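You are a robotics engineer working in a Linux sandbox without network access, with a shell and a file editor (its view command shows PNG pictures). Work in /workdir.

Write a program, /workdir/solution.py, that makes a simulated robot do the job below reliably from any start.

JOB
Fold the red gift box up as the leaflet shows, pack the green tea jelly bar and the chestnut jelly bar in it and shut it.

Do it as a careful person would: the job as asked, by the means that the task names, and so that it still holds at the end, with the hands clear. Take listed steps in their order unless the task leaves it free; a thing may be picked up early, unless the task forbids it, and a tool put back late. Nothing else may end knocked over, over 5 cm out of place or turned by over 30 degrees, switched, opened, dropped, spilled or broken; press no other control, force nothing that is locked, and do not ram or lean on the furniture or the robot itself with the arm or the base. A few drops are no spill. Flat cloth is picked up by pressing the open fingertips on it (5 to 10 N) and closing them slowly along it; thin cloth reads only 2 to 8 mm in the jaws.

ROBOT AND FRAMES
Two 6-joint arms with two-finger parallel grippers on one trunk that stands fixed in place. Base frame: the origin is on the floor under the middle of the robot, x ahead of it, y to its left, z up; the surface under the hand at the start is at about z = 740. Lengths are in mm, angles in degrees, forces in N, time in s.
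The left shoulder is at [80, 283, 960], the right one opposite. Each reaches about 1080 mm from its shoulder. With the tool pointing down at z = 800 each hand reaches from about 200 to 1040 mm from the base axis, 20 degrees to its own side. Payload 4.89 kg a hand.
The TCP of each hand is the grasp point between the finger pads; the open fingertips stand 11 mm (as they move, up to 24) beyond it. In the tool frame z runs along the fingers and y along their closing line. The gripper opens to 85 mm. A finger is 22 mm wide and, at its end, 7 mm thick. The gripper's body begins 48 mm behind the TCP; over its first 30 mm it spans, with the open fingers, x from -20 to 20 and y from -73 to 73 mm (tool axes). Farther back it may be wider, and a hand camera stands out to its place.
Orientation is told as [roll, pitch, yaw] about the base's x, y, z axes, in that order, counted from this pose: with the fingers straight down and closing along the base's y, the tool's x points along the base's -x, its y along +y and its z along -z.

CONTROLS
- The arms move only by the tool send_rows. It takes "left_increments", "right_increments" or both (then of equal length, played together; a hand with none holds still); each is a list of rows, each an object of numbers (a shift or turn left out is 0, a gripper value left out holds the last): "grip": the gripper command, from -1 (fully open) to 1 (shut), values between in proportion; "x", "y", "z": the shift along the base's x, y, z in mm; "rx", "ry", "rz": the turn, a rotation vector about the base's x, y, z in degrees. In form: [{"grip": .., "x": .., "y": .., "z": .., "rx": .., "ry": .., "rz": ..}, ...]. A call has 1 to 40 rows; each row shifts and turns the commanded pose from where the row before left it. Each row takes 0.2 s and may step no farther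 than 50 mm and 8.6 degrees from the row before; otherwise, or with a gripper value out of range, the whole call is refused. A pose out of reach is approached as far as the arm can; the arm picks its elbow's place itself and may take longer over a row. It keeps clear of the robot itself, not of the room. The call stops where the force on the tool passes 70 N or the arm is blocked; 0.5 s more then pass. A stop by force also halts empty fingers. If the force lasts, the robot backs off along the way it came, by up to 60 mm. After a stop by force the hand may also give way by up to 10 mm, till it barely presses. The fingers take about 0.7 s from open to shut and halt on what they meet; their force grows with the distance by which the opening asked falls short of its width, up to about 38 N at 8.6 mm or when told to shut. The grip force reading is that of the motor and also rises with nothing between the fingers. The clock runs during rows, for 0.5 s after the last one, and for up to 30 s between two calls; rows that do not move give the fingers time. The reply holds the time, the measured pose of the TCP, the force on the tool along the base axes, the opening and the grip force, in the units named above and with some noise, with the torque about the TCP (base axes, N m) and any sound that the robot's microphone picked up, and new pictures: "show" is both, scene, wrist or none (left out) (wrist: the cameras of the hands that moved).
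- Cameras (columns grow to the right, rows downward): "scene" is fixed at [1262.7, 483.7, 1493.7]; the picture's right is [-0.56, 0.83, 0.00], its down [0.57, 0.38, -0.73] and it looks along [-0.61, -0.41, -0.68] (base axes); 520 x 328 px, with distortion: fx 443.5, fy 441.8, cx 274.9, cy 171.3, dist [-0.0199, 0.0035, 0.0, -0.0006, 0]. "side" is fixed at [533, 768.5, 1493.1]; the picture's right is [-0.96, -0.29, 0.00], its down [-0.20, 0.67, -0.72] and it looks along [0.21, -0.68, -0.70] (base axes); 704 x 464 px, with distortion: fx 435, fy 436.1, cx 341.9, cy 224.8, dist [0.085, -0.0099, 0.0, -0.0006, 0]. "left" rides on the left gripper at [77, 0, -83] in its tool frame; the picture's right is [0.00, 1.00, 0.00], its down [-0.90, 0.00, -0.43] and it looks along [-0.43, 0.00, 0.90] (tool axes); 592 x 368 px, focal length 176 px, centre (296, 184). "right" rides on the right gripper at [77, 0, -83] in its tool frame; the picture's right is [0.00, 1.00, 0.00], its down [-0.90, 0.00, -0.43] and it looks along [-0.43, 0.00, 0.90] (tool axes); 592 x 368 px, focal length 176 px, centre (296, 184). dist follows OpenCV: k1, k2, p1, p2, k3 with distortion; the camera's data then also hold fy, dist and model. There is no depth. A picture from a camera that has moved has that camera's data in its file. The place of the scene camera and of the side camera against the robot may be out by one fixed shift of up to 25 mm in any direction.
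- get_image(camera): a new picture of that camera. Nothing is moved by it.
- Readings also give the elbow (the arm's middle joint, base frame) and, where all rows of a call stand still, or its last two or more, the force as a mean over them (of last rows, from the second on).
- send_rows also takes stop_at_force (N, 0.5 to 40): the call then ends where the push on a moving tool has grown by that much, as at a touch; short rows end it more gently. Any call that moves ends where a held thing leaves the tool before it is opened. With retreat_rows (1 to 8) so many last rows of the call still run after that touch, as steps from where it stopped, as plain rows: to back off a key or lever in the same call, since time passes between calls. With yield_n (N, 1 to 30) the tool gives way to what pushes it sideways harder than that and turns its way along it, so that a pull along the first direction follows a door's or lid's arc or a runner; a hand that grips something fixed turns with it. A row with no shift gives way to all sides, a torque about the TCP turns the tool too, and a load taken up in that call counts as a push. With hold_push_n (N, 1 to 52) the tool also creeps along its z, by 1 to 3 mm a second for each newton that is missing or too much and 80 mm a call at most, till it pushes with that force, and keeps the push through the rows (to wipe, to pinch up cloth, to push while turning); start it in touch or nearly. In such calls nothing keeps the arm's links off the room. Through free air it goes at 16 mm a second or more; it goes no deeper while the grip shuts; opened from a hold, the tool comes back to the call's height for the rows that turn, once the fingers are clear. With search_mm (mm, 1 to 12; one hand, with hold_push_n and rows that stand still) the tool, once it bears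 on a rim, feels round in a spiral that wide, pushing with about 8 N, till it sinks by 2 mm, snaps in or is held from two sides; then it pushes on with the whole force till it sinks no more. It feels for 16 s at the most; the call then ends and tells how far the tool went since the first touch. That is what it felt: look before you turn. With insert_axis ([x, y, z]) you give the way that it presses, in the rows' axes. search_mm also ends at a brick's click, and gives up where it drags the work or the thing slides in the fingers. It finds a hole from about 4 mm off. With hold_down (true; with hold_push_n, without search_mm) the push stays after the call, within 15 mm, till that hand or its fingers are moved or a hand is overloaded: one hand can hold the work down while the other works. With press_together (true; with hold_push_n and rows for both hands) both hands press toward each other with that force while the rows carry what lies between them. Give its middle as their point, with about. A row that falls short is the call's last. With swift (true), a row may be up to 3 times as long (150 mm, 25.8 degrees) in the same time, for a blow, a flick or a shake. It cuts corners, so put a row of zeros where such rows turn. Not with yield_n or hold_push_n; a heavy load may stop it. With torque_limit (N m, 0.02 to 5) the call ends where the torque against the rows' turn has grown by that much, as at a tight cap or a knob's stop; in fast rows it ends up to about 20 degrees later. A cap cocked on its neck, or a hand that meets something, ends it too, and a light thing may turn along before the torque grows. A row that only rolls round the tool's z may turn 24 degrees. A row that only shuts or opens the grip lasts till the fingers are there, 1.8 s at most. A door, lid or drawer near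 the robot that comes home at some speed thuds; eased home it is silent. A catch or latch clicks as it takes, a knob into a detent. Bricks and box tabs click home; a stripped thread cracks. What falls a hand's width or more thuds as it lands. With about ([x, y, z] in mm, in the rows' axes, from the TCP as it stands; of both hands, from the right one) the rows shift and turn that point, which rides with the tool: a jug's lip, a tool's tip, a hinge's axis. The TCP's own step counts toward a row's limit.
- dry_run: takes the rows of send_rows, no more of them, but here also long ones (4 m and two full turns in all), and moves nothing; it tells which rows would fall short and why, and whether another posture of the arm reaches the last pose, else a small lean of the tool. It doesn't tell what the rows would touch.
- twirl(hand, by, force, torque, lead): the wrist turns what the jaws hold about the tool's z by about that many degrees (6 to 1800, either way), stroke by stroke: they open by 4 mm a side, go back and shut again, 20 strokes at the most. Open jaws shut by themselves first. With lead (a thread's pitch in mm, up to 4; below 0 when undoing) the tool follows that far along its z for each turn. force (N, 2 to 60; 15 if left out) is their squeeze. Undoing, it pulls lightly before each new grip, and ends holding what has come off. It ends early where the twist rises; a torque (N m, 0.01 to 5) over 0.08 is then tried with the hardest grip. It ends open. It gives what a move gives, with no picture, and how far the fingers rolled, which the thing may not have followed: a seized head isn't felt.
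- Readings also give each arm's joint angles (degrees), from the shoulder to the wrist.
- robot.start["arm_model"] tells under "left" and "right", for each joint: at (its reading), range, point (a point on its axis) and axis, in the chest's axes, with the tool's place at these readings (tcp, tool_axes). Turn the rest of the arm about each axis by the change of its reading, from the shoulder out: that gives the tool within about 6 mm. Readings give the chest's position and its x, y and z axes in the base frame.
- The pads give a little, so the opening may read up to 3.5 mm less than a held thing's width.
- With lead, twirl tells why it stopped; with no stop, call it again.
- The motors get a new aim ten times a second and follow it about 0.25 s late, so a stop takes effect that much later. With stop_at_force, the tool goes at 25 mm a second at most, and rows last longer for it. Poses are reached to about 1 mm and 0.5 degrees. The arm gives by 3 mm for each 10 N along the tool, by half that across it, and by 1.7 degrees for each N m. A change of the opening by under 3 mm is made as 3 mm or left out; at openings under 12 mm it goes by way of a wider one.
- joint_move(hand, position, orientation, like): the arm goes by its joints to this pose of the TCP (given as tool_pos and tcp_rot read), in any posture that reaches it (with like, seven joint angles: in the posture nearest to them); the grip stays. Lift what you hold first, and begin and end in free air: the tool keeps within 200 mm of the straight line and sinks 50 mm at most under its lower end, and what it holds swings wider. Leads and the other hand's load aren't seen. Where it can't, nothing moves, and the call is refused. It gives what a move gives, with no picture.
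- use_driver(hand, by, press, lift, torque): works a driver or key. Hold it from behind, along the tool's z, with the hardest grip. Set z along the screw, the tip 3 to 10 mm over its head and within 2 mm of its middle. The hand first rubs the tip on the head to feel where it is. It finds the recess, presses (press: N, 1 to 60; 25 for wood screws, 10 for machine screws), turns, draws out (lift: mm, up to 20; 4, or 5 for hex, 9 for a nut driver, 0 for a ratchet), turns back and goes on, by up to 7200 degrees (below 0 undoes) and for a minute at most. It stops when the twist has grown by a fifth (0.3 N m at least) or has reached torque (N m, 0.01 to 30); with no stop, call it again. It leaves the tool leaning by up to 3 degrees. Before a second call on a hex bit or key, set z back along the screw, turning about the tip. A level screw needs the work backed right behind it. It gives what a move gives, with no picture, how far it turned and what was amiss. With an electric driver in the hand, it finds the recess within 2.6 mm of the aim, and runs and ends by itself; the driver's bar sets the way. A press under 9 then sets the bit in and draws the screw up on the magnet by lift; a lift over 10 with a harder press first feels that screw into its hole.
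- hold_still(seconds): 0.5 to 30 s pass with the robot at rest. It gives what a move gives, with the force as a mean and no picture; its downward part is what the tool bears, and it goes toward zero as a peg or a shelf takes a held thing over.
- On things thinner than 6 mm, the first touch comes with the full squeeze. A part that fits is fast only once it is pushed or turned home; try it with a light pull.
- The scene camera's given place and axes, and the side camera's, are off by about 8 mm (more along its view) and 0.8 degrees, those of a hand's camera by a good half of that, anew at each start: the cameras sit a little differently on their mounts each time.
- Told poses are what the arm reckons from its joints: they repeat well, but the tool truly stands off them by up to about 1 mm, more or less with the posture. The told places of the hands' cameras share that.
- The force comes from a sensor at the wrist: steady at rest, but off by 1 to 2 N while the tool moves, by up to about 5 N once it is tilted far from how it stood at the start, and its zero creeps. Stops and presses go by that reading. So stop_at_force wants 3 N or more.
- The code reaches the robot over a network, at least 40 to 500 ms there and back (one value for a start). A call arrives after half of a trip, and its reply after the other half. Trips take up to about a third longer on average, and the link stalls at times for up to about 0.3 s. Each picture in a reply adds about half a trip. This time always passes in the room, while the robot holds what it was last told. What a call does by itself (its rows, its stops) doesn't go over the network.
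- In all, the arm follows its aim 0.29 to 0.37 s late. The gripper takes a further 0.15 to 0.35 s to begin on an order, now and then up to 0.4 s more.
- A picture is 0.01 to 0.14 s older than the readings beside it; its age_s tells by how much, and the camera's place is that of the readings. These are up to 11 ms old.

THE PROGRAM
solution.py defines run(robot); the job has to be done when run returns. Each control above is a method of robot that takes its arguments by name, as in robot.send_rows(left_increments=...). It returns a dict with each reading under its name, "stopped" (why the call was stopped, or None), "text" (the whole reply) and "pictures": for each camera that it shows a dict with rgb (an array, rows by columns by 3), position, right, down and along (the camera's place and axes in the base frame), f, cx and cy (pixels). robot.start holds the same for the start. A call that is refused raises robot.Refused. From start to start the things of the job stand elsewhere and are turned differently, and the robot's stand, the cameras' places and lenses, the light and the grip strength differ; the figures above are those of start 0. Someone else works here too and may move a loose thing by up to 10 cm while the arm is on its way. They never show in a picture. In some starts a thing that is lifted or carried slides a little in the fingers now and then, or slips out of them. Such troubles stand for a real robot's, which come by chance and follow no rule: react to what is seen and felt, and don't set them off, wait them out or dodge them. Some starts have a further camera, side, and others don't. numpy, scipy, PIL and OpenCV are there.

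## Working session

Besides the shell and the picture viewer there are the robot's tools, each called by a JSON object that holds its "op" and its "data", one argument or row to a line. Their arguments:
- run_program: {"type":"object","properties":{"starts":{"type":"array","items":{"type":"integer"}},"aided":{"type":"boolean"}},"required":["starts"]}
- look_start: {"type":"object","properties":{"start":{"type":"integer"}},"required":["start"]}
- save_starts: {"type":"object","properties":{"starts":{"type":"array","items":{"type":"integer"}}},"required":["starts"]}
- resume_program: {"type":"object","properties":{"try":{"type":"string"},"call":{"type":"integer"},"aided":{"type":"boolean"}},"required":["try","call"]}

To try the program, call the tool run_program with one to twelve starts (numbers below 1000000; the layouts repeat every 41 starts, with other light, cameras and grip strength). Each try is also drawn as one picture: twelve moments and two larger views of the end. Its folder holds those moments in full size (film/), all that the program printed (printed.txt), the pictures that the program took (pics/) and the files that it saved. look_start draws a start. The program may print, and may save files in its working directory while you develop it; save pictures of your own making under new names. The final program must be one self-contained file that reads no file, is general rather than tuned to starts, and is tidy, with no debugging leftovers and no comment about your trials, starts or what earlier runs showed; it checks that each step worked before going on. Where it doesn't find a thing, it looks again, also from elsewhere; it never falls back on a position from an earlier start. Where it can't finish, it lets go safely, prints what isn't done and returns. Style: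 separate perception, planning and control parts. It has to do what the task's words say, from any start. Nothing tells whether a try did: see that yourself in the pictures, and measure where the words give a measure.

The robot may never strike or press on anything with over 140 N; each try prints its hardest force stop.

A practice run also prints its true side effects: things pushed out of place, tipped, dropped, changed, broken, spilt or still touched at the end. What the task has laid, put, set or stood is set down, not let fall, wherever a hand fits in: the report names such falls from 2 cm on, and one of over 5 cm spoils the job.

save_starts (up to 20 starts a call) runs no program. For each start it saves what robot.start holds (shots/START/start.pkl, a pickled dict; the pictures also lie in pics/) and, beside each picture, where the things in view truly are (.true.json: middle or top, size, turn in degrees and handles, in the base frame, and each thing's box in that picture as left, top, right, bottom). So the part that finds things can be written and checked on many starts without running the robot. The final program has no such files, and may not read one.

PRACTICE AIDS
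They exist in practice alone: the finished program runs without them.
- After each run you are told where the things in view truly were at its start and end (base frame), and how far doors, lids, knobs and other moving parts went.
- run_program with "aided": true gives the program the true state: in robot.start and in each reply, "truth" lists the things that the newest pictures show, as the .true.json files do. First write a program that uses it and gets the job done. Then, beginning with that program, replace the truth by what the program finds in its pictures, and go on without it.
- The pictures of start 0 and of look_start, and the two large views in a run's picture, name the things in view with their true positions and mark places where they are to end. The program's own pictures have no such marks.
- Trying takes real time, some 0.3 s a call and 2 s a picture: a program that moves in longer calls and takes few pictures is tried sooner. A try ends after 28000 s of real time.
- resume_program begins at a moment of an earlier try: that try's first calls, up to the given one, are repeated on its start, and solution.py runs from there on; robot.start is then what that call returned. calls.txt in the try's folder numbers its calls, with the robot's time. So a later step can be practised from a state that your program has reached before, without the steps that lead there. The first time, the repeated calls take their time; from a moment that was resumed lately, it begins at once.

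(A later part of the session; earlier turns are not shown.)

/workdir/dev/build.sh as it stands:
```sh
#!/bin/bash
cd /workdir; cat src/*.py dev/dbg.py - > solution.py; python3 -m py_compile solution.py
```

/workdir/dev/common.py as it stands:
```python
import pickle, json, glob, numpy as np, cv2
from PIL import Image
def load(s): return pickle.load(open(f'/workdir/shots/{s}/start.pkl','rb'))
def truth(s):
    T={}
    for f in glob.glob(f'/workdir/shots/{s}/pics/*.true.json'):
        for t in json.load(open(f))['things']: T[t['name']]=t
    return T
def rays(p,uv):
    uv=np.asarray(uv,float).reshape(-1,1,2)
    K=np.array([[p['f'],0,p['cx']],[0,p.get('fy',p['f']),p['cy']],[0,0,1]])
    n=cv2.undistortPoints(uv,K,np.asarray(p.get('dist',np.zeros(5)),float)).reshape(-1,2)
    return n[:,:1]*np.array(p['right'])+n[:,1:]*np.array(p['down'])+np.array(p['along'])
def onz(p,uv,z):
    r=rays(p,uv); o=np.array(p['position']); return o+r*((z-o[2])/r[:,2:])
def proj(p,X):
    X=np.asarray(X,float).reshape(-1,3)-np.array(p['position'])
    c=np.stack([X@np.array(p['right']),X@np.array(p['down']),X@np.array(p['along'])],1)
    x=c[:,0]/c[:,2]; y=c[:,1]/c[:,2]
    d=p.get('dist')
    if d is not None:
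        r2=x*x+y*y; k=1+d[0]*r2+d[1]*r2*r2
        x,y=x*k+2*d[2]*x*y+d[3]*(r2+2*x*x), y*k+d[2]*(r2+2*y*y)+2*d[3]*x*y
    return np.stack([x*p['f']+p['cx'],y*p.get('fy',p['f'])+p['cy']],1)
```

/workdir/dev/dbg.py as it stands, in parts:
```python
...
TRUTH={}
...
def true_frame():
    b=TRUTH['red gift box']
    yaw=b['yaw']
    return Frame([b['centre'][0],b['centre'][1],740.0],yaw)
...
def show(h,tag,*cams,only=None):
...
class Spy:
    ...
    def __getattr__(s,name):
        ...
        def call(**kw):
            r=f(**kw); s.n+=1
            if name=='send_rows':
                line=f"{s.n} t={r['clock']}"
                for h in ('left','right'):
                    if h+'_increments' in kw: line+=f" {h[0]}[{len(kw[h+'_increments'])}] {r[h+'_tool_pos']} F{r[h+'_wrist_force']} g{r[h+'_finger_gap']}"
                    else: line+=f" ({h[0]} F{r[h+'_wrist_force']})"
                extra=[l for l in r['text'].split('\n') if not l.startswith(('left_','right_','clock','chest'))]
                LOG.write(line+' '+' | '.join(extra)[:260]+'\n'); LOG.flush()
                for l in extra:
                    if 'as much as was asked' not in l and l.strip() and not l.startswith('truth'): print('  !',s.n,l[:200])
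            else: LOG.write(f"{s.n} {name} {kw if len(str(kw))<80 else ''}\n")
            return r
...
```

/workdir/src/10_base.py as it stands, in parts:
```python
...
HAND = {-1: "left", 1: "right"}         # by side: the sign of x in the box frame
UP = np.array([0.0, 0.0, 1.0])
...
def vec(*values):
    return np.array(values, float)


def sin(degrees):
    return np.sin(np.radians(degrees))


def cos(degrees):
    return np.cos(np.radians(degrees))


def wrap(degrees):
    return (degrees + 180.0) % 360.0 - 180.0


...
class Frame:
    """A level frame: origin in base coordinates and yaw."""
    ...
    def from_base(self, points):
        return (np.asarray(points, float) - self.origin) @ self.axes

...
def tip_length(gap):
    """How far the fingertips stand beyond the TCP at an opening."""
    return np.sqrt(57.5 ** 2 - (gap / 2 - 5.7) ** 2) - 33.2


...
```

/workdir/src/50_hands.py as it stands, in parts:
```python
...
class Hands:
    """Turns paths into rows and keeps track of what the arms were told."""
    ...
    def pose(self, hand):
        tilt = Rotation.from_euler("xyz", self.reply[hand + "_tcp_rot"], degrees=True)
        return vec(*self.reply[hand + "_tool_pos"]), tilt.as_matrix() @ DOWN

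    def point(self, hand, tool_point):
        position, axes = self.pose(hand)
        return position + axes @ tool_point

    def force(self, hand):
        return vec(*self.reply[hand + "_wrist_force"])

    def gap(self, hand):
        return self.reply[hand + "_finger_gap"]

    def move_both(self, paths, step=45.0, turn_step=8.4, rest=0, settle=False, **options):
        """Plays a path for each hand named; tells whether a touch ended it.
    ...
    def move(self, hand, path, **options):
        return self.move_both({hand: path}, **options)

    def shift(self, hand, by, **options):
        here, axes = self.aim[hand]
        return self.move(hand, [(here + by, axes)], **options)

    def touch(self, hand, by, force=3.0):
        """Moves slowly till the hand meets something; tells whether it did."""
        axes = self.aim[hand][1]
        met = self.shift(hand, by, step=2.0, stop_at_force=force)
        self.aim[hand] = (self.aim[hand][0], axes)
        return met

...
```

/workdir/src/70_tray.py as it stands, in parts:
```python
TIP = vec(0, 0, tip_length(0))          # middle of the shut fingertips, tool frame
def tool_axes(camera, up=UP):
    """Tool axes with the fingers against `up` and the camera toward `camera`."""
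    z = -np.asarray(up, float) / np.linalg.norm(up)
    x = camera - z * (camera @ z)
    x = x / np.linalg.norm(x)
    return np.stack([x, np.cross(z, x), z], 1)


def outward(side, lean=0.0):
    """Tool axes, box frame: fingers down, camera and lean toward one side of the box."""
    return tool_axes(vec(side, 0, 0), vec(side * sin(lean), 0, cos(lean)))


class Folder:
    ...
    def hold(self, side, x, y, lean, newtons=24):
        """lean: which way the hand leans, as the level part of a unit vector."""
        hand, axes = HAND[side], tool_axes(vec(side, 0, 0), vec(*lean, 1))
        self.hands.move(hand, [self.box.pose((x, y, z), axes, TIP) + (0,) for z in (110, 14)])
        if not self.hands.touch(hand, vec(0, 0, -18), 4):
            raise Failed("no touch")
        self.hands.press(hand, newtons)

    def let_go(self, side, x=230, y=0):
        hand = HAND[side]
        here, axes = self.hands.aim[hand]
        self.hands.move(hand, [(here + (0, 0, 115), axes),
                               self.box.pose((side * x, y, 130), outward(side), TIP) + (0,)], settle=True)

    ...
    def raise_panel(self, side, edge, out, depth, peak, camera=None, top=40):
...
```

{"op": "resume_program", "data": {
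  "try": "030_start8",
  "call": 60,
  "aided": true
}}

```text
start 8: the program ran to its end; ended at 204 s after 60 calls; force stops 0; side effects: none; picture: runs/033_start8/film.png
truly, at the start (base frame, mm): red gift box middle [569.0, -59.0, 741.0], turned -92.0 degrees; green tea jelly bar middle [668.0, 280.0, 751.0], turned -47.0 degrees; red gift box inside top [570.0, -59.0, 742.0], turned -92.0 degrees; chestnut jelly bar middle [671.0, -312.0, 751.0], turned 141.0 degrees; red gift box right back ear middle [655.0, -179.0, 741.0], turned to 0.0 degrees (shut 90.0, open 0.0); red gift box right side middle [565.0, -176.0, 741.0], turned to -0.0 degrees (shut 90.0, open 0.0); red gift box left side middle [572.0, 58.0, 741.0], turned to -0.0 degrees (shut 90.0, open 0.0); red gift box left back ear middle [662.0, 55.0, 741.0], turned to 0.0 degrees (shut 90.0, open 0.0); red gift box right lid wing middle [746.0, -172.0, 741.0], turned to 0.0 degrees (shut 90.0, open 0.0); red gift box left front ear middle [481.0, 60.0, 741.0], turned to -0.0 degrees (shut 90.0, open 0.0); red gift box right front ear middle [474.0, -173.0, 741.0], turned to -0.0 degrees (shut 90.0, open 0.0); red gift box left lid wing middle [753.0, 42.0, 741.0], turned to 0.0 degrees (shut 90.0, open 0.0); red gift box back wall middle [659.0, -62.0, 741.0], turned to -0.0 degrees (shut 90.0, open 0.0); red gift box lid middle [746.0, -65.0, 741.0], turned to 0.0 degrees (shut 90.0, open 0.0); red gift box front wall middle [478.0, -57.0, 741.0], turned to -0.0 degrees (shut 90.0, open 0.0); red gift box wall top middle [450.0, -56.0, 741.0], turned to -0.0 degrees (shut 90.0, open 0.0)
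truly, at the end (base frame, mm): red gift box middle [571.0, -59.0, 741.0], turned -92.0 degrees; green tea jelly bar middle [668.0, 280.0, 751.0], turned -47.0 degrees; red gift box inside top [572.0, -60.0, 742.0], turned -92.0 degrees; chestnut jelly bar middle [671.0, -312.0, 751.0], turned 141.0 degrees; red gift box wall top middle [509.0, -57.0, 793.0], turned to 87.1 degrees (shut 90.0, open 0.0); red gift box left front ear middle [511.0, 5.0, 767.0], turned to 89.6 degrees (shut 90.0, open 0.0); red gift box right front ear middle [507.0, -120.0, 767.0], turned to 89.6 degrees (shut 90.0, open 0.0); red gift box inner wall middle [512.0, -58.0, 768.0], turned to 92.0 degrees (shut 90.0, open 0.0); red gift box front wall middle [506.0, -57.0, 767.0], turned to 89.5 degrees (shut 90.0, open 0.0); red gift box left side middle [574.0, 32.0, 767.0], turned to 89.2 degrees (shut 90.0, open 0.0); red gift box right side middle [568.0, -151.0, 767.0], turned to 89.2 degrees (shut 90.0, open 0.0); red gift box left back ear middle [634.0, 2.0, 767.0], turned to 93.0 degrees (shut 90.0, open 0.0); red gift box right back ear middle [630.0, -125.0, 767.0], turned to 92.4 degrees (shut 90.0, open 0.0); red gift box back wall middle [662.0, -62.0, 741.0], turned to 0.0 degrees (shut 90.0, open 0.0); red gift box lid middle [749.0, -65.0, 741.0], turned to -0.0 degrees (shut 90.0, open 0.0); red gift box left lid wing middle [756.0, 42.0, 741.0], turned to 0.0 degrees (shut 90.0, open 0.0)
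truly, parts that move: red gift box right back ear turns from 90 (shut) to 0 (open) degrees: 0 at the start, -82 to 172 on the way, 92.4 at the end; red gift box right side turns from 90 (shut) to 0 (open) degrees: -0 at the start, -0 to 166.1 on the way, 89.2 at the end; red gift box left side turns from 90 (shut) to 0 (open) degrees: -0 at the start, -0 to 166.1 on the way, 89.2 at the end; red gift box left back ear turns from 90 (shut) to 0 (open) degrees: 0 at the start, -82 to 172 on the way, 93 at the end; red gift box right lid wing turns from 90 (shut) to 0 (open) degrees: 0 at the start, 0 to 0 on the way, 0 at the end; red gift box left front ear turns from 90 (shut) to 0 (open) degrees: -0 at the start, -77.8 to 171.1 on the way, 89.6 at the end; red gift box right front ear turns from 90 (shut) to 0 (open) degrees: -0 at the start, -77.9 to 170.2 on the way, 89.6 at the end; red gift box left lid wing turns from 90 (shut) to 0 (open) degrees: 0 at the start, 0 to 0 on the way, 0 at the end
.0]
(-65.5, -44, 28) [ 1.8 -0.1  4.5] 23.9 roll LF=90 RF=90 LB=93 RB=92 LS=87 RS=86 FW=90 WT=20 IW=123 [571.0, -60.0, 741.0] -92.0 
  ! 34 right joints allow a turn about the tool's z of: [240.0, -100.0]
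(-65.5, -52, 23) [ 0.1 -0.6  4.3] 16.4 roll LF=90 RF=90 LB=93 RB=92 LS=87 RS=87 FW=90 WT=34 IW=126 [571.0, -60.0, 741.0] -92.0 
  ! 36 right joints allow a turn about the tool's z of: [240.0, -100.0]
(-65.5, -58, 21) [-1.  -0.4  1.2] 8.8 roll LF=90 RF=90 LB=93 RB=92 LS=88 RS=88 FW=90 WT=47 IW=127 [570.0, -59.0, 741.0] -92.0 
  ! 38 left joints allow a turn about the tool's z of: [110.0, -240.0]
  ! 38 stopped in row 5 (right hand): the held thing left the tool; the commanded pose is now the measured one
  ! 39 left joints allow a turn about the tool's z of: [110.0, -240.0]
  ! 40 left joints allow a turn about the tool's z of: [110.0, -240.0]
58 [-0.6  0.3  4.5] [-0.2  0.2 -0.1] 8.0 press LS=88 FW=90 WT=51 IW=126 [571.0, -59.0, 741.0] -92.0 
  ! 42 left joints allow a turn about the tool's z of: [110.0, -240.0]
56 [-0.9  0.7  7.3] [-0.5 -0.1  0. ] 7.6 press LS=88 FW=90 WT=52 IW=125 [571.0, -59.0, 741.0] -92.0 
  ! 44 left joints allow a turn about the tool's z of: [110.0, -240.0]
54 [-1.9  1.5 11.4] [-0.8 -0.3  0.4] 7.1 press LS=88 FW=90 WT=55 IW=123 [571.0, -59.0, 741.0] -92.0 
  ! 46 left joints allow a turn about the tool's z of: [110.0, -240.0]
52 [ 0.4  0.7 13.5] [-0.4 -0.4 -0.3] 7.1 press LS=89 FW=90 WT=67 IW=112 [571.0, -59.0, 741.0] -92.0 
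  ! 48 left joints allow a turn about the tool's z of: [110.0, -240.0]
50 [-0.1  0.9 16. ] [-0.2 -0.5 -0.1] 6.7 press LS=89 FW=90 WT=86 IW=94 [571.0, -59.0, 741.0] -92.0 
  ! 50 left joints allow a turn about the tool's z of: [110.0, -240.0]
  ! 50 heard: click, click
48 [-1.5  0.9 18.9] [-0.2 -0.5 -0.1] 6.7 press LS=89 FW=90 WT=87 IW=92 [571.0, -59.0, 741.0] -92.0 
  ! 52 right joints allow a turn about the tool's z of: [240.0, -100.0]
[ 1.3 -0.2 -0.1] 6.3
pinch LF=90 RF=90 LB=93 RB=92 LS=89 RS=89 FW=90 WT=88 IW=92 [571.0, -59.0, 741.0] -92.0 
  ! 54 left joints allow a turn about the tool's z of: [110.0, -150.0]
off LF=90 RF=90 LB=93 RB=92 LS=89 RS=89 FW=90 WT=88 IW=92 [571.0, -59.0, 741.0] -92.0 
  ! 56 right joints allow a turn about the tool's z of: [240.0, -100.0]
open LF=90 RF=90 LB=93 RB=92 LS=89 RS=89 FW=90 WT=87 IW=92 [571.0, -59.0, 741.0] -92.0 
  ! 58 right joints allow a turn about the tool's z of: [240.0, -100.0]
end LF=90 RF=90 LB=93 RB=92 LS=89 RS=89 FW=90 WT=87 IW=92 [571.0, -59.0, 741.0] -92.0
```

```bash
cd /workdir && sed -i "s/if 'as much as was asked' not in l and/if 'as much as was asked' not in l and 'joints allow' not in l and/" dev/dbg.py && grep -v "joints allow" runs/033_start8/printed.txt | head -14 | cut -c1-150; cd dev; n=$(ls ../runs/033_start8/p*.pkl | tail -1 | sed 's/.*\/p\([0-9]*\)_.*/\1/'); python3 sheet.py 33 $((n-1)),$n 110; tail -3 ../runs/033_start8/calls.txt
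```

```text
s LF=92 RF=92 LB=93 RB=93 LS=78 RS=80 [571.0, -59.0, 741.0] -92.0 
held LF=92 RF=92 LB=93 RB=93 LS=78 RS=80 [571.0, -59.0, 741.0] -92.0 
flick -0.2 [-0.1  1.  -0.5] 8.7
   top [-5.2 -1.6  3.4] [0.5 2.2 0.8]
top LF=92 RF=92 LB=93 RB=93 LS=78 RS=80 WT=17 IW=36 [573.0, -60.0, 741.0] -92.0 
up LF=92 RF=92 LB=93 RB=93 LS=78 RS=80 FW=3 WT=14 IW=72 [573.0, -60.0, 741.0] -92.0 
27 [-1.8 -0.2  0.2] up LF=92 RF=92 LB=93 RB=93 LS=78 RS=80 FW=30 WT=13 IW=65 [573.0, -60.0, 741.0] -92.0 
60 [-1.6 -0.6  0.7] up LF=92 RF=92 LB=93 RB=93 LS=78 RS=80 FW=61 WT=13 IW=67 [573.0, -60.0, 741.0] -92.0 
75 [-0.6 -0.2  1.3] up LF=92 RF=92 LB=93 RB=93 LS=78 RS=80 FW=76 WT=13 IW=68 [573.0, -60.0, 741.0] -92.0 
90 [-0.7  0.   1.7] up LF=105 RF=98 LB=93 RB=93 LS=79 RS=81 FW=91 WT=13 IW=68 [573.0, -60.0, 741.0] -92.0 
spun LF=102 RF=96 LB=93 RB=93 LS=80 RS=81 FW=90 WT=13 IW=70 [573.0, -60.0, 741.0] -92.0 
(-73, -28, 52) [ 0.  -0.7  6. ] 46.4 roll LF=104 RF=98 LB=93 RB=93 LS=83 RS=83 FW=91 WT=13 IW=81 [573.0, -60.0, 741.0] -92.0 
(-65.5, -27, 45) [ 3.  -1.  13.3] 40.3 roll LF=103 RF=97 LB=93 RB=93 LS=85 RS=83 FW=91 WT=11 IW=88 [573.0, -60.0, 741.0] -92.0 
(-65.5, -35, 35) [ 0.8 -1.5  1.9] 31.3 roll LF=91 RF=90 LB=93 RB=93 LS=87 RS=85 FW=90 WT=14 IW=115 [573.0, -60.0, 741.0] -92.0 
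118 203.4 s send_rows
119 203.6 s get_image
120 203.7 s get_image
```

View /workdir/dev/m1.png

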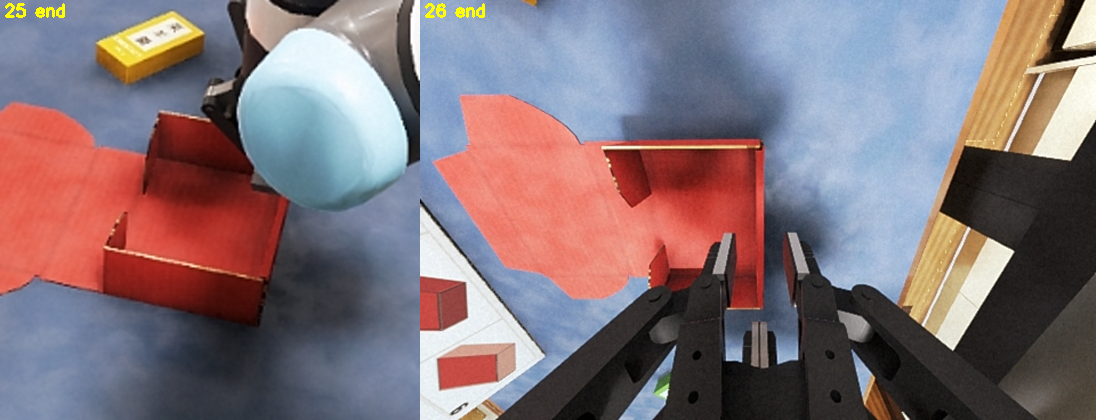

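```bash
cd /workdir && cat >> src/70_tray.py <<'E'

    def fold_wing(self, side, peak=171):
        self.raise_panel(side, vec(side * 134, 192, 0), vec(side, 0, 0), 46.5, peak)

    def fold_flap(self, side=1, peak=120):
        self.raise_panel(side, vec(side * 20, 283.5, 0), vec(0, 1, 0), 44.8, peak)

    def raise_back(self, side=1, x=20):
        hands, box, hand = self.hands, self.box, HAND[side]
        back = vec(0, 1, 0)
        axes, lead = tool_axes(back), TIP - (11, 0, 0)
        at = lambda y, z: box.pose((side * x, y, z), axes, lead)
        corner = lambda a, inset, sink: at(64.5 + (175 - inset) * cos(a), 175 * sin(a) - sink)
        hands.move(hand, [at(275, 70), at(275, 3), at(243, 3)], step=20)
        show(hands, 'behind')
        hands.move(hand, [at(238, 3), corner(3, 2, 2), corner(7, 2, 5), corner(12, 2, 8), corner(20, 2, 12)], step=12)
        print(hands.force(hand)); show(hands, 'lift')
        hands.move(hand, [corner(a, 2, 16) for a in range(28, 93, 8)], step=25)
        print(hands.force(hand)); show(hands, 'up')
        hands.move(hand, [corner(a, 2, 16) for a in range(84, 35, -8)] + [at(235, 120)], step=25, settle=True)
        show(hands, 'rest')

    def pack(self, side, centre, yaw):
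        hands, box, hand = self.hands, self.box, HAND[side]
        bar = Frame((*centre[:2], box.origin[2]), wrap(2 * (yaw + 90)) / 2 - 90)
        axes, tip = tool_axes(vec(0, -1, 0)), vec(0, 0, tip_length(52))
        hands.move(hand, [bar.pose((0, 0, z), axes, tip) + (72,) for z in (110, 8)], settle=True)
        hands.move(hand, [hands.aim[hand] + (48,)], rest=4)
        print('grip', hands.gap(hand), hands.reply[hand + '_grip_force'])
        hands.move(hand, [bar.pose((0, 0, 100), axes, tip), box.pose((side * 32, 2, 100), axes, tip), box.pose((side * 32, 2, 14), axes, tip)], rest=2)
        print('carry', hands.gap(hand), hands.force(hand))
        hands.touch(hand, -8 * UP, 3)
        hands.move(hand, [hands.aim[hand] + (58,)], rest=3)
        print('set', box.from_base(hands.point(hand, tip)), hands.force(hand))
        hands.move(hand, [box.pose((side * 32, 2, 110), axes, tip), box.pose((side * 230, 0, 130), axes, tip)], settle=True)
E
dev/build.sh <<'E'
def run(robot):
    h=Hands(Spy(robot)); show(h,'s'); box=true_frame(); f=Folder(h,box)
    h.move('left',[box.pose((-230,100,130),outward(-1),TIP)+(0,)])
    f.hold(1,25,180,(.36,0)); f.fold_wing(-1); f.let_go(1,y=190); show(h,'w'); f.box=true_frame()
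    f.hold(-1,-25,180,(-.36,0)); f.fold_wing(1)
    h.move('right',[f.box.pose((130,200,110),outward(1),TIP),f.box.pose((60,290,110),tool_axes(vec(0,1,0)),TIP)])
    f.fold_flap(); h.shift('right',vec(0,0,50))
    h.shift('left',vec(0,0,100),settle=True); show(h,'w'); f.box=true_frame()
    f.hold(-1,-25,-20,(-.36,-.1)); f.raise_back()
    f.let_go(-1); h.move('right',[f.box.pose((230,150,150),outward(1),TIP)]); show(h,'w','side','scene'); f.box=true_frame()
    for s,n in ((-1,'green tea jelly bar'),(1,'chestnut jelly bar')): f.pack(s,TRUTH[n]['centre'],TRUTH[n]['yaw'])
    show(h,'end','side','right')
E
```

```text
(no output)
```

{"op": "resume_program", "data": {
  "try": "033_start8",
  "call": 118,
  "aided": true
}}

```text
start 8: the program ran to its end; ended at 341 s after 79 calls; force stops 0; side effects: none; picture: runs/034_start8/film.png
truly, at the start (base frame, mm): red gift box middle [569.0, -59.0, 741.0], turned -92.0 degrees; green tea jelly bar middle [668.0, 280.0, 751.0], turned -47.0 degrees; red gift box inside top [570.0, -59.0, 742.0], turned -92.0 degrees; chestnut jelly bar middle [671.0, -312.0, 751.0], turned 141.0 degrees; red gift box right back ear middle [655.0, -179.0, 741.0], turned to 0.0 degrees (shut 90.0, open 0.0); red gift box right side middle [565.0, -176.0, 741.0], turned to -0.0 degrees (shut 90.0, open 0.0); red gift box left side middle [572.0, 58.0, 741.0], turned to -0.0 degrees (shut 90.0, open 0.0); red gift box left back ear middle [662.0, 55.0, 741.0], turned to 0.0 degrees (shut 90.0, open 0.0); red gift box right lid wing middle [746.0, -172.0, 741.0], turned to 0.0 degrees (shut 90.0, open 0.0); red gift box left front ear middle [481.0, 60.0, 741.0], turned to -0.0 degrees (shut 90.0, open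 0.0); red gift box right front ear middle [474.0, -173.0, 741.0], turned to -0.0 degrees (shut 90.0, open 0.0); red gift box left lid wing middle [753.0, 42.0, 741.0], turned to 0.0 degrees (shut 90.0, open 0.0); red gift box back wall middle [659.0, -62.0, 741.0], turned to -0.0 degrees (shut 90.0, open 0.0); red gift box lid middle [746.0, -65.0, 741.0], turned to 0.0 degrees (shut 90.0, open 0.0); red gift box front wall middle [478.0, -57.0, 741.0], turned to -0.0 degrees (shut 90.0, open 0.0); red gift box wall top middle [450.0, -56.0, 741.0], turned to -0.0 degrees (shut 90.0, open 0.0)
truly, at the end (base frame, mm): red gift box middle [570.0, -57.0, 741.0], turned -92.0 degrees; green tea jelly bar middle [574.0, -21.0, 753.0], turned -91.0 degrees; red gift box inside top [571.0, -57.0, 742.0], turned -92.0 degrees; chestnut jelly bar middle [571.0, -92.0, 753.0], turned 88.0 degrees; red gift box left side middle [573.0, 34.0, 767.0], turned to 89.1 degrees (shut 90.0, open 0.0); red gift box right side middle [567.0, -149.0, 767.0], turned to 89.1 degrees (shut 90.0, open 0.0); red gift box left back ear middle [632.0, 4.0, 767.0], turned to 93.0 degrees (shut 90.0, open 0.0); red gift box left front ear middle [509.0, 7.0, 767.0], turned to 89.6 degrees (shut 90.0, open 0.0); red gift box right back ear middle [629.0, -123.0, 767.0], turned to 92.3 degrees (shut 90.0, open 0.0); red gift box right front ear middle [505.0, -117.0, 767.0], turned to 89.6 degrees (shut 90.0, open 0.0); red gift box left lid wing middle [744.0, 23.0, 780.0], turned to 93.4 degrees (shut 90.0, open 0.0); red gift box right lid wing middle [739.0, -150.0, 780.0], turned to 89.9 degrees (shut 90.0, open 0.0); red gift box wall top middle [507.0, -55.0, 793.0], turned to 87.0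 degrees (shut 90.0, open 0.0); red gift box inner wall middle [510.0, -55.0, 768.0], turned to 92.2 degrees (shut 90.0, open 0.0); red gift box front wall middle [505.0, -55.0, 767.0], turned to 89.5 degrees (shut 90.0, open 0.0); red gift box back wall middle [660.0, -60.0, 741.0], turned to -0.0 degrees (shut 90.0, open 0.0)
truly, parts that move: red gift box right back ear turns from 90 (shut) to 0 (open) degrees: 0 at the start, 0 to 92.7 on the way, 92.3 at the end; red gift box right side turns from 90 (shut) to 0 (open) degrees: -0 at the start, -0 to 89.2 on the way, 89.1 at the end; red gift box left side turns from 90 (shut) to 0 (open) degrees: -0 at the start, -0 to 89.2 on the way, 89.1 at the end; red gift box left back ear turns from 90 (shut) to 0 (open) degrees: 0 at the start, 0 to 93.3 on the way, 93 at the end; red gift box right lid wing turns from 90 (shut) to 0 (open) degrees: 0 at the start, 0 to 171.6 on the way, 89.9 at the end; red gift box left front ear turns from 90 (shut) to 0 (open) degrees: -0 at the start, -0 to 104.7 on the way, 89.6 at the end; red gift box right front ear turns from 90 (shut) to 0 (open) degrees: -0 at the start, -0 to 98 on the way, 89.6 at the end; red gift box left lid wing turns from 90 (shut) to 0 (open) degrees: 0 at the start, 0 to 172 on the way, 93.4 at the end
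s LF=90 RF=90 LB=93 RB=92 LS=89 RS=89 FW=90 WT=87 IW=92 [571.0, -59.0, 741.0] -92.0 
flick -0.0 [ 1.2  0.  -0. ] 4.7
flick -0.0 [ 1.3  0.1 -0.1] 11.5
   top [1.4 6.3 2.4] [ 0.6  0.2 -0.3]
top RF=90 LB=93 RB=92 LS=89 RS=89 IW=92 LW=41 [571.0, -60.0, 741.0] -92.0 
peak [-1.6  0.7  2.4]
peak RF=90 LB=93 RB=92 LS=89 RS=89 IW=92 LW=172 [572.0, -60.0, 741.0] -92.0 
rest RF=90 LB=93 RB=92 LS=89 RS=89 IW=92 LW=94 [572.0, -60.0, 741.0] -92.0 
w LF=90 LB=93 RB=92 LS=89 RS=89 WT=87 LW=94 [571.0, -60.0, 741.0] -92.0 
flick -0.2 [-1.9  0.4 -0.3] 3.6
flick -0.2 [-2.8  0.7 -0.2] 5.9
flick -0.2 [-2.8  0.7 -0.1] 13.1
   top [ 0.  -6.1  2.2] [-0.5  0.6 -0.3]
top LF=90 LB=93 RB=92 LS=89 RS=89 IW=92 LW=94 RW=41 [572.0, -60.0, 741.0] -92.0 
peak [ 0.8 -0.9  1.2]
peak LF=90 LB=93 RB=92 LS=89 RS=89 IW=92 LW=94 RW=172 [572.0, -60.0, 741.0] -92.0 
rest LF=90 LB=93 RB=92 LS=89 RS=89 IW=92 LW=94 RW=90 [572.0, -60.0, 741.0] -92.0 
flick -0.3 [ 0.1  0.8 -0.5] 9.9
   top [0.2 0.3 0.3] [ 0.3 -2.6 -0.5]
top LF=90 LB=93 RB=92 LS=89 RS=89 IW=92 FL=5 LW=93 RW=90 [572.0, -59.0, 741.0] -92.0 
peak [2.  0.3 0.6]
peak LF=90 LB=93 RB=92 LS=89 RS=89 IW=92 FL=121 LW=93 RW=90 [572.0, -59.0, 741.0] -92.0 
rest LF=90 LB=93 RB=92 LS=89 RS=89 IW=92 FL=62 LW=93 RW=90 [572.0, -59.0, 741.0] -92.0 
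w LB=93 RB=92 LS=89 RS=89 WT=87 IW=92 FL=62 LW=93 RW=90 [572.0, -59.0, 741.0] -92.0 
behind LF=90 RF=90 LB=93 RB=92 LS=89 FW=89 WT=87 IW=92 FL=82 RW=90 [570.0, -59.0, 741.0] -92.0 
[ 5.6 -2.5  0.3]
lift LF=90 RF=90 LB=93 RB=92 LS=89 FW=89 WT=87 IW=92 BW=4 LID=14 FL=99 RW=90 [570.0, -59.0, 741.0] -92.0 
[0.6 0.2 0.4]
up LF=90 RF=90 LB=93 RB=92 LS=89 RS=89 FW=89 WT=87 IW=92 LID=18 RW=90 [570.0, -59.0, 741.0] -92.0 
rest LF=90 RF=90 LB=93 RB=92 LS=89 RS=89 FW=89 WT=87 IW=92 FL=62 RW=90 [570.0, -59.0, 741.0] -92.0 
w LF=90 LB=93 RB=92 LS=89 RS=89 FW=90 WT=87 IW=92 LID=18 FL=62 LW=93 RW=90 [570.0, -59.0, 741.0] -92.0 
grip 52.1 18.6
carry 52.1 [-0.2  0.1 -1.2]
set [-32.4   1.8  10.4] [-0.1  0.6  0.5]
grip 52.1 19.1
carry 52.1 [ 0.3  0.1 -1.3]
set [32.3  1.6 11.1] [-0.1 -0.1  0.2]
end LF=90 RF=90 LB=93 RB=92 LS=89 RS=89 FW=90 WT=87 IW=92 LW=93 RW=90 [570.0, -57.0, 741.0] -92.0
```

```bash
cd /workdir && tail -2 runs/034_start8/calls.txt && python3 - <<'E'
s=open('src/70_tray.py').read()
i=s.index('    def raise_back'); j=s.index('    def pack')
s=s[:i]+'''    def lid_point(self, x, wall, lid, along, inside=0.0):
        """A point on the lid, for the angles of the back wall and of the lid to the table."""
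        ray = lambda a: vec(0, cos(a), sin(a))
        return vec(x, 64.5, 0.75) + 52.1 * ray(wall) + along * ray(lid) + inside * ray(lid + 90)

    def raise_back(self, side=1, start=0):
        hands, box, hand = self.hands, self.box, HAND[side]

        def at(a, gap, off=0):
            up = vec(0, cos(a + start + 50), sin(a + start + 50))
            return box.pose(self.lid_point(side * 87.5, a, a + start, 62, 15) + off * up, tool_axes(vec(0, -1, 0), up), TIP) + (gap,)
        hands.move(hand, [at(0, 26, 90), at(0, 26, 50)], settle=True)
        hands.move(hand, [at(0, 26), at(0, 12), at(0, 0)], step=20, rest=3)
        print(hands.force(hand), hands.gap(hand)); show(hands, 'pinched')
        hands.move(hand, [at(a, 0) for a in range(5, 91, 5)])
        print(hands.force(hand)); show(hands, 'up')
        hands.move(hand, [at(a, 0) for a in range(85, 44, -5)] + [at(45, 24)] * 4 + [at(45, 24, 70)], settle=True)
        show(hands, 'rest')

    def shut_lid(self, side=1):
        hands, box, hand, other = self.hands, self.box, HAND[side], HAND[-side]
        axes = tool_axes(vec(side, 0, 0), vec(side * 0.22, 0.25, 1))
        lead = TIP + (0, side * 7, 0)
        at = lambda p: box.pose(p, axes, lead) + (0,)
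        corner = lambda a: at(self.lid_point(side * 50, a, a, 122.8) - 14 * UP)
        press = lambda lid: at(self.lid_point(side * 50, 90, 90 + lid, 104 + lid / 20, -0.75))
        hands.move(hand, [at(vec(side * 170, 260, 190)), at(vec(side * 50, 260, 90))], settle=True)
        hands.move(hand, [corner(a) for a in range(30, 85, 6)] + [press(a) for a in (0, 6)], step=25)
        print(hands.force(hand)); show(hands, 'upright')
        for end in (20, 32, 44, 58):
            hands.move(hand, [press(a) for a in (end - 8, end - 4, end)])
            print(hands.force(hand)); show(hands, 'lid')
        tucking = tool_axes(vec(-side, 0, 0), vec(-side * 0.25, -0.55, 1))

        def tuck(lid, flap, off=0.0):
            a = 90 + lid + flap
            point = self.lid_point(-side * 45, 90, 90 + lid, 122.1) + 30 * vec(0, cos(a), sin(a)) - (0.75 + off) * vec(0, -sin(a), cos(a))
            return box.pose(point, tucking, TIP + (0, side * 7, 0)) + (0,)
        hands.move(other, [tuck(58, 50, 60), tuck(58, 50, 10)], settle=True)
        hands.move(other, [tuck(58, a) for a in range(50, 111, 10)])
        print(hands.force(other)); show(hands, 'flap')
        hands.move_both({hand: [press(a) for a in (61, 64, 67, 70)], other: [tuck(a, 109) for a in (61, 64, 67, 70)]})
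        print(hands.force(hand), hands.force(other)); show(hands, 'in')
        hands.move(hand, [press(a) for a in (73, 76, 79)])
        print(hands.force(hand), hands.force(other)); show(hands, 'in')
        hands.shift(other, box.axes @ vec(-side * 30, -60, 50))
        for a in (84, 88, 90, 91):
            hands.move(hand, [press(a)], step=3, rest=2)
            print(hands.force(hand)); show(hands, 'home')
        hands.shift(hand, 80 * UP, step=10)
        show(hands, 'free')
        hands.robot.hold_still(seconds=8)

'''+s[j:]
open('src/70_tray.py','w').write(s)
E
python3 - <<'E'
exec(open('/workdir/src/10_base.py').read()); exec(open('/workdir/src/70_tray.py').read())
for side in (1,-1):
    c=vec(0,side*7,0); print(tool_axes(vec(side,0,0))@c, tool_axes(vec(-side,0,0))@c)
E
dev/build.sh <<'E'
def run(robot):
    h=Hands(Spy(robot)); show(h,'s'); box=true_frame(); f=Folder(h,box)
    f.raise_back(start=12); f.box=true_frame(); f.shut_lid()
    show(h,'end','side','right')
E
```

```text
196 341.0 s get_image
197 341.2 s get_image
[ 0. -7.  0.] [0. 7. 0.]
[ 0. -7.  0.] [0. 7. 0.]
```

```bash
cd /workdir; ls; ls src dev; wc -l src/* dev/*; cat dev/build.sh; cat src/10_base.py src/50_hands.py
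```

```text
__pycache__
dev
pics
runs
shots
solution.py
src
start0
dev:
arm.py
build.sh
common.py
dbg.py
geo.py
handview.py
lib0.py
m1.png
m2.png
mosaic.py
sheet.py

src:
10_base.py
50_hands.py
70_tray.py
     63 src/10_base.py
    123 src/50_hands.py
    221 src/70_tray.py
     15 dev/arm.py
      2 dev/build.sh
     24 dev/common.py
     46 dev/dbg.py
     17 dev/geo.py
     30 dev/handview.py
     58 dev/lib0.py
   2003 dev/m1.png
   5360 dev/m2.png
     17 dev/mosaic.py
     29 dev/sheet.py
   8008 total
#!/bin/bash
cd /workdir; cat src/*.py dev/dbg.py - > solution.py; python3 -m py_compile solution.py
import re

import cv2
import numpy as np
from scipy import ndimage, optimize
from scipy.spatial.transform import Rotation

HAND = {-1: "left", 1: "right"}         # by side: the sign of x in the box frame
UP = np.array([0.0, 0.0, 1.0])
DOWN = np.diag([-1.0, 1.0, -1.0])       # tool axes at roll = pitch = yaw = 0


class Failed(Exception):
    """A step did not work and cannot be put right."""


def vec(*values):
    return np.array(values, float)


def sin(degrees):
    return np.sin(np.radians(degrees))


def cos(degrees):
    return np.cos(np.radians(degrees))


def wrap(degrees):
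    return (degrees + 180.0) % 360.0 - 180.0


def turn(axis, degrees):
    """Rotation matrix about 'x', 'y' or 'z'."""
    return Rotation.from_euler(axis, degrees, degrees=True).as_matrix()


class Frame:
    """A level frame: origin in base coordinates and yaw."""

    def __init__(self, origin, yaw):
        self.origin, self.yaw = np.array(origin, float), float(yaw)
        self.axes = turn("z", yaw)

    def to_base(self, points):
        return np.asarray(points, float) @ self.axes.T + self.origin

    def from_base(self, points):
        return (np.asarray(points, float) - self.origin) @ self.axes

    def pose(self, point, axes, tool_point):
        """The TCP pose that puts tool_point at point; point and axes in this frame."""
        axes = self.axes @ axes
        return self.to_base(point) - axes @ np.asarray(tool_point, float), axes


def tip_length(gap):
    """How far the fingertips stand beyond the TCP at an opening."""
    return np.sqrt(57.5 ** 2 - (gap / 2 - 5.7) ** 2) - 33.2


def grip_for(gap):
    return float(np.clip(1 - gap / 42.5, -1, 1))


def grip_for(gap):
    return float(np.clip(1 - gap / 42.5, -1, 1))


def between(start, path, step, turn_step):
    """Fills a path of (position, axes[, opening]) with poses one row apart."""
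    (here, axes), poses = start, []
    for there, new_axes, *gap in path:
        twist = Rotation.from_matrix(new_axes @ axes.T).as_rotvec(degrees=True)
        count = int(max(1, np.ceil(np.linalg.norm(there - here) / step - 1e-6),
                        np.ceil(np.linalg.norm(twist) / turn_step - 1e-6)))
        for part in np.arange(1, count + 1) / count:
            turned = Rotation.from_rotvec(part * twist, degrees=True).as_matrix() @ axes
            poses.append((here + part * (there - here), turned, *gap))
        here, axes = there, new_axes
    return poses


def rows_along(start, poses):
    (here, axes), rows = start, []
    for there, new_axes, *gap in poses:
        twist = Rotation.from_matrix(new_axes @ axes.T).as_rotvec(degrees=True)
        rows.append(dict(zip(("x", "y", "z", "rx", "ry", "rz"), map(float, (*(there - here), *twist)))))
        if gap:
            rows[-1]["grip"] = grip_for(gap[0])
        here, axes = there, new_axes
    return rows


class Hands:
    """Turns paths into rows and keeps track of what the arms were told."""

    def __init__(self, robot):
        self.robot, self.reply = robot, robot.start
        self.aim = {hand: self.pose(hand) for hand in HAND.values()}

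    def pose(self, hand):
        tilt = Rotation.from_euler("xyz", self.reply[hand + "_tcp_rot"], degrees=True)
        return vec(*self.reply[hand + "_tool_pos"]), tilt.as_matrix() @ DOWN

    def point(self, hand, tool_point):
        position, axes = self.pose(hand)
        return position + axes @ tool_point

    def force(self, hand):
        return vec(*self.reply[hand + "_wrist_force"])

    def gap(self, hand):
        return self.reply[hand + "_finger_gap"]

    def move_both(self, paths, step=45.0, turn_step=8.4, rest=0, settle=False, **options):
        """Plays a path for each hand named; tells whether a touch ended it.

        With settle the path ends in free air, and the next one starts from the pose measured there.
        """
        rest = max(rest, 2 * settle)
        left = {hand: between(self.aim[hand], path, step, turn_step) for hand, path in paths.items()}
        restarts = 3
        while True:
            count = min(40, max(map(len, left.values())) + rest)
            rows = {hand + "_increments": (rows_along(self.aim[hand], poses) + [{"x": 0.0}] * 40)[:count]
                    for hand, poses in left.items()}
            self.reply = self.robot.send_rows(**rows, **options)
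            stopped = self.reply["stopped"] or ""
            if "left the tool" in stopped and restarts:
                restarts -= 1
                done = int(re.search(r"row (\d+)", stopped).group(1))
                self.aim.update({hand: self.pose(hand) for hand in paths})
                left = {hand: between(self.aim[hand], poses[min(done, len(poses)) - 1:], step, turn_step)
                        for hand, poses in left.items()}
                continue
            if stopped:
                self.aim.update({hand: self.pose(hand) for hand in paths})
                if "stop_at_force" in options:
                    return True
                raise Failed("the arm met something: " + stopped)
            short = [str(why) for key, why in self.reply.items() if "out of reach" in key]
            if short:
                self.aim.update({hand: self.pose(hand) for hand in paths})
                raise Failed("the arm cannot get there: " + short[0])
            for hand, poses in left.items():
                if poses:
                    self.aim[hand] = poses[:count][-1][:2]
                self._follow(hand, options.get("hold_push_n"), options.get("insert_axis"))
            left = {hand: poses[count:] for hand, poses in left.items()}
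            if not any(left.values()):
                break
        if settle:
            self.aim.update({hand: self.pose(hand) for hand in paths})
        return False

    def _follow(self, hand, push, way):
        """Corrects the aim where the robot crept on by itself or fell short."""
        (aim, axes), there = self.aim[hand], self.pose(hand)[0]
        if push:
            way = vec(*way)
            give = (0.15 + 0.15 * (way @ axes[:, 2]) ** 2) * max(0.0, -self.force(hand) @ way)
            self.aim[hand] = (aim + way * ((there - aim) @ way + give), axes)

    def move(self, hand, path, **options):
        return self.move_both({hand: path}, **options)

    def shift(self, hand, by, **options):
        here, axes = self.aim[hand]
        return self.move(hand, [(here + by, axes)], **options)

    def touch(self, hand, by, force=3.0):
        """Moves slowly till the hand meets something; tells whether it did."""
        axes = self.aim[hand][1]
        met = self.shift(hand, by, step=2.0, stop_at_force=force)
        self.aim[hand] = (self.aim[hand][0], axes)
        return met

    def push(self, hand, way, newtons, path=(), rest=0, **options):
        """Keeps up a push along `way` while the hand follows the path."""
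        self.move(hand, path, rest=rest, hold_push_n=newtons, insert_axis=[float(v) for v in way], **options)
        return -self.force(hand) @ way

    def press(self, hand, newtons):
        """Presses straight down and keeps pressing while the other hand works."""
        return self.push(hand, -UP, newtons, rest=5, hold_down=True)
```

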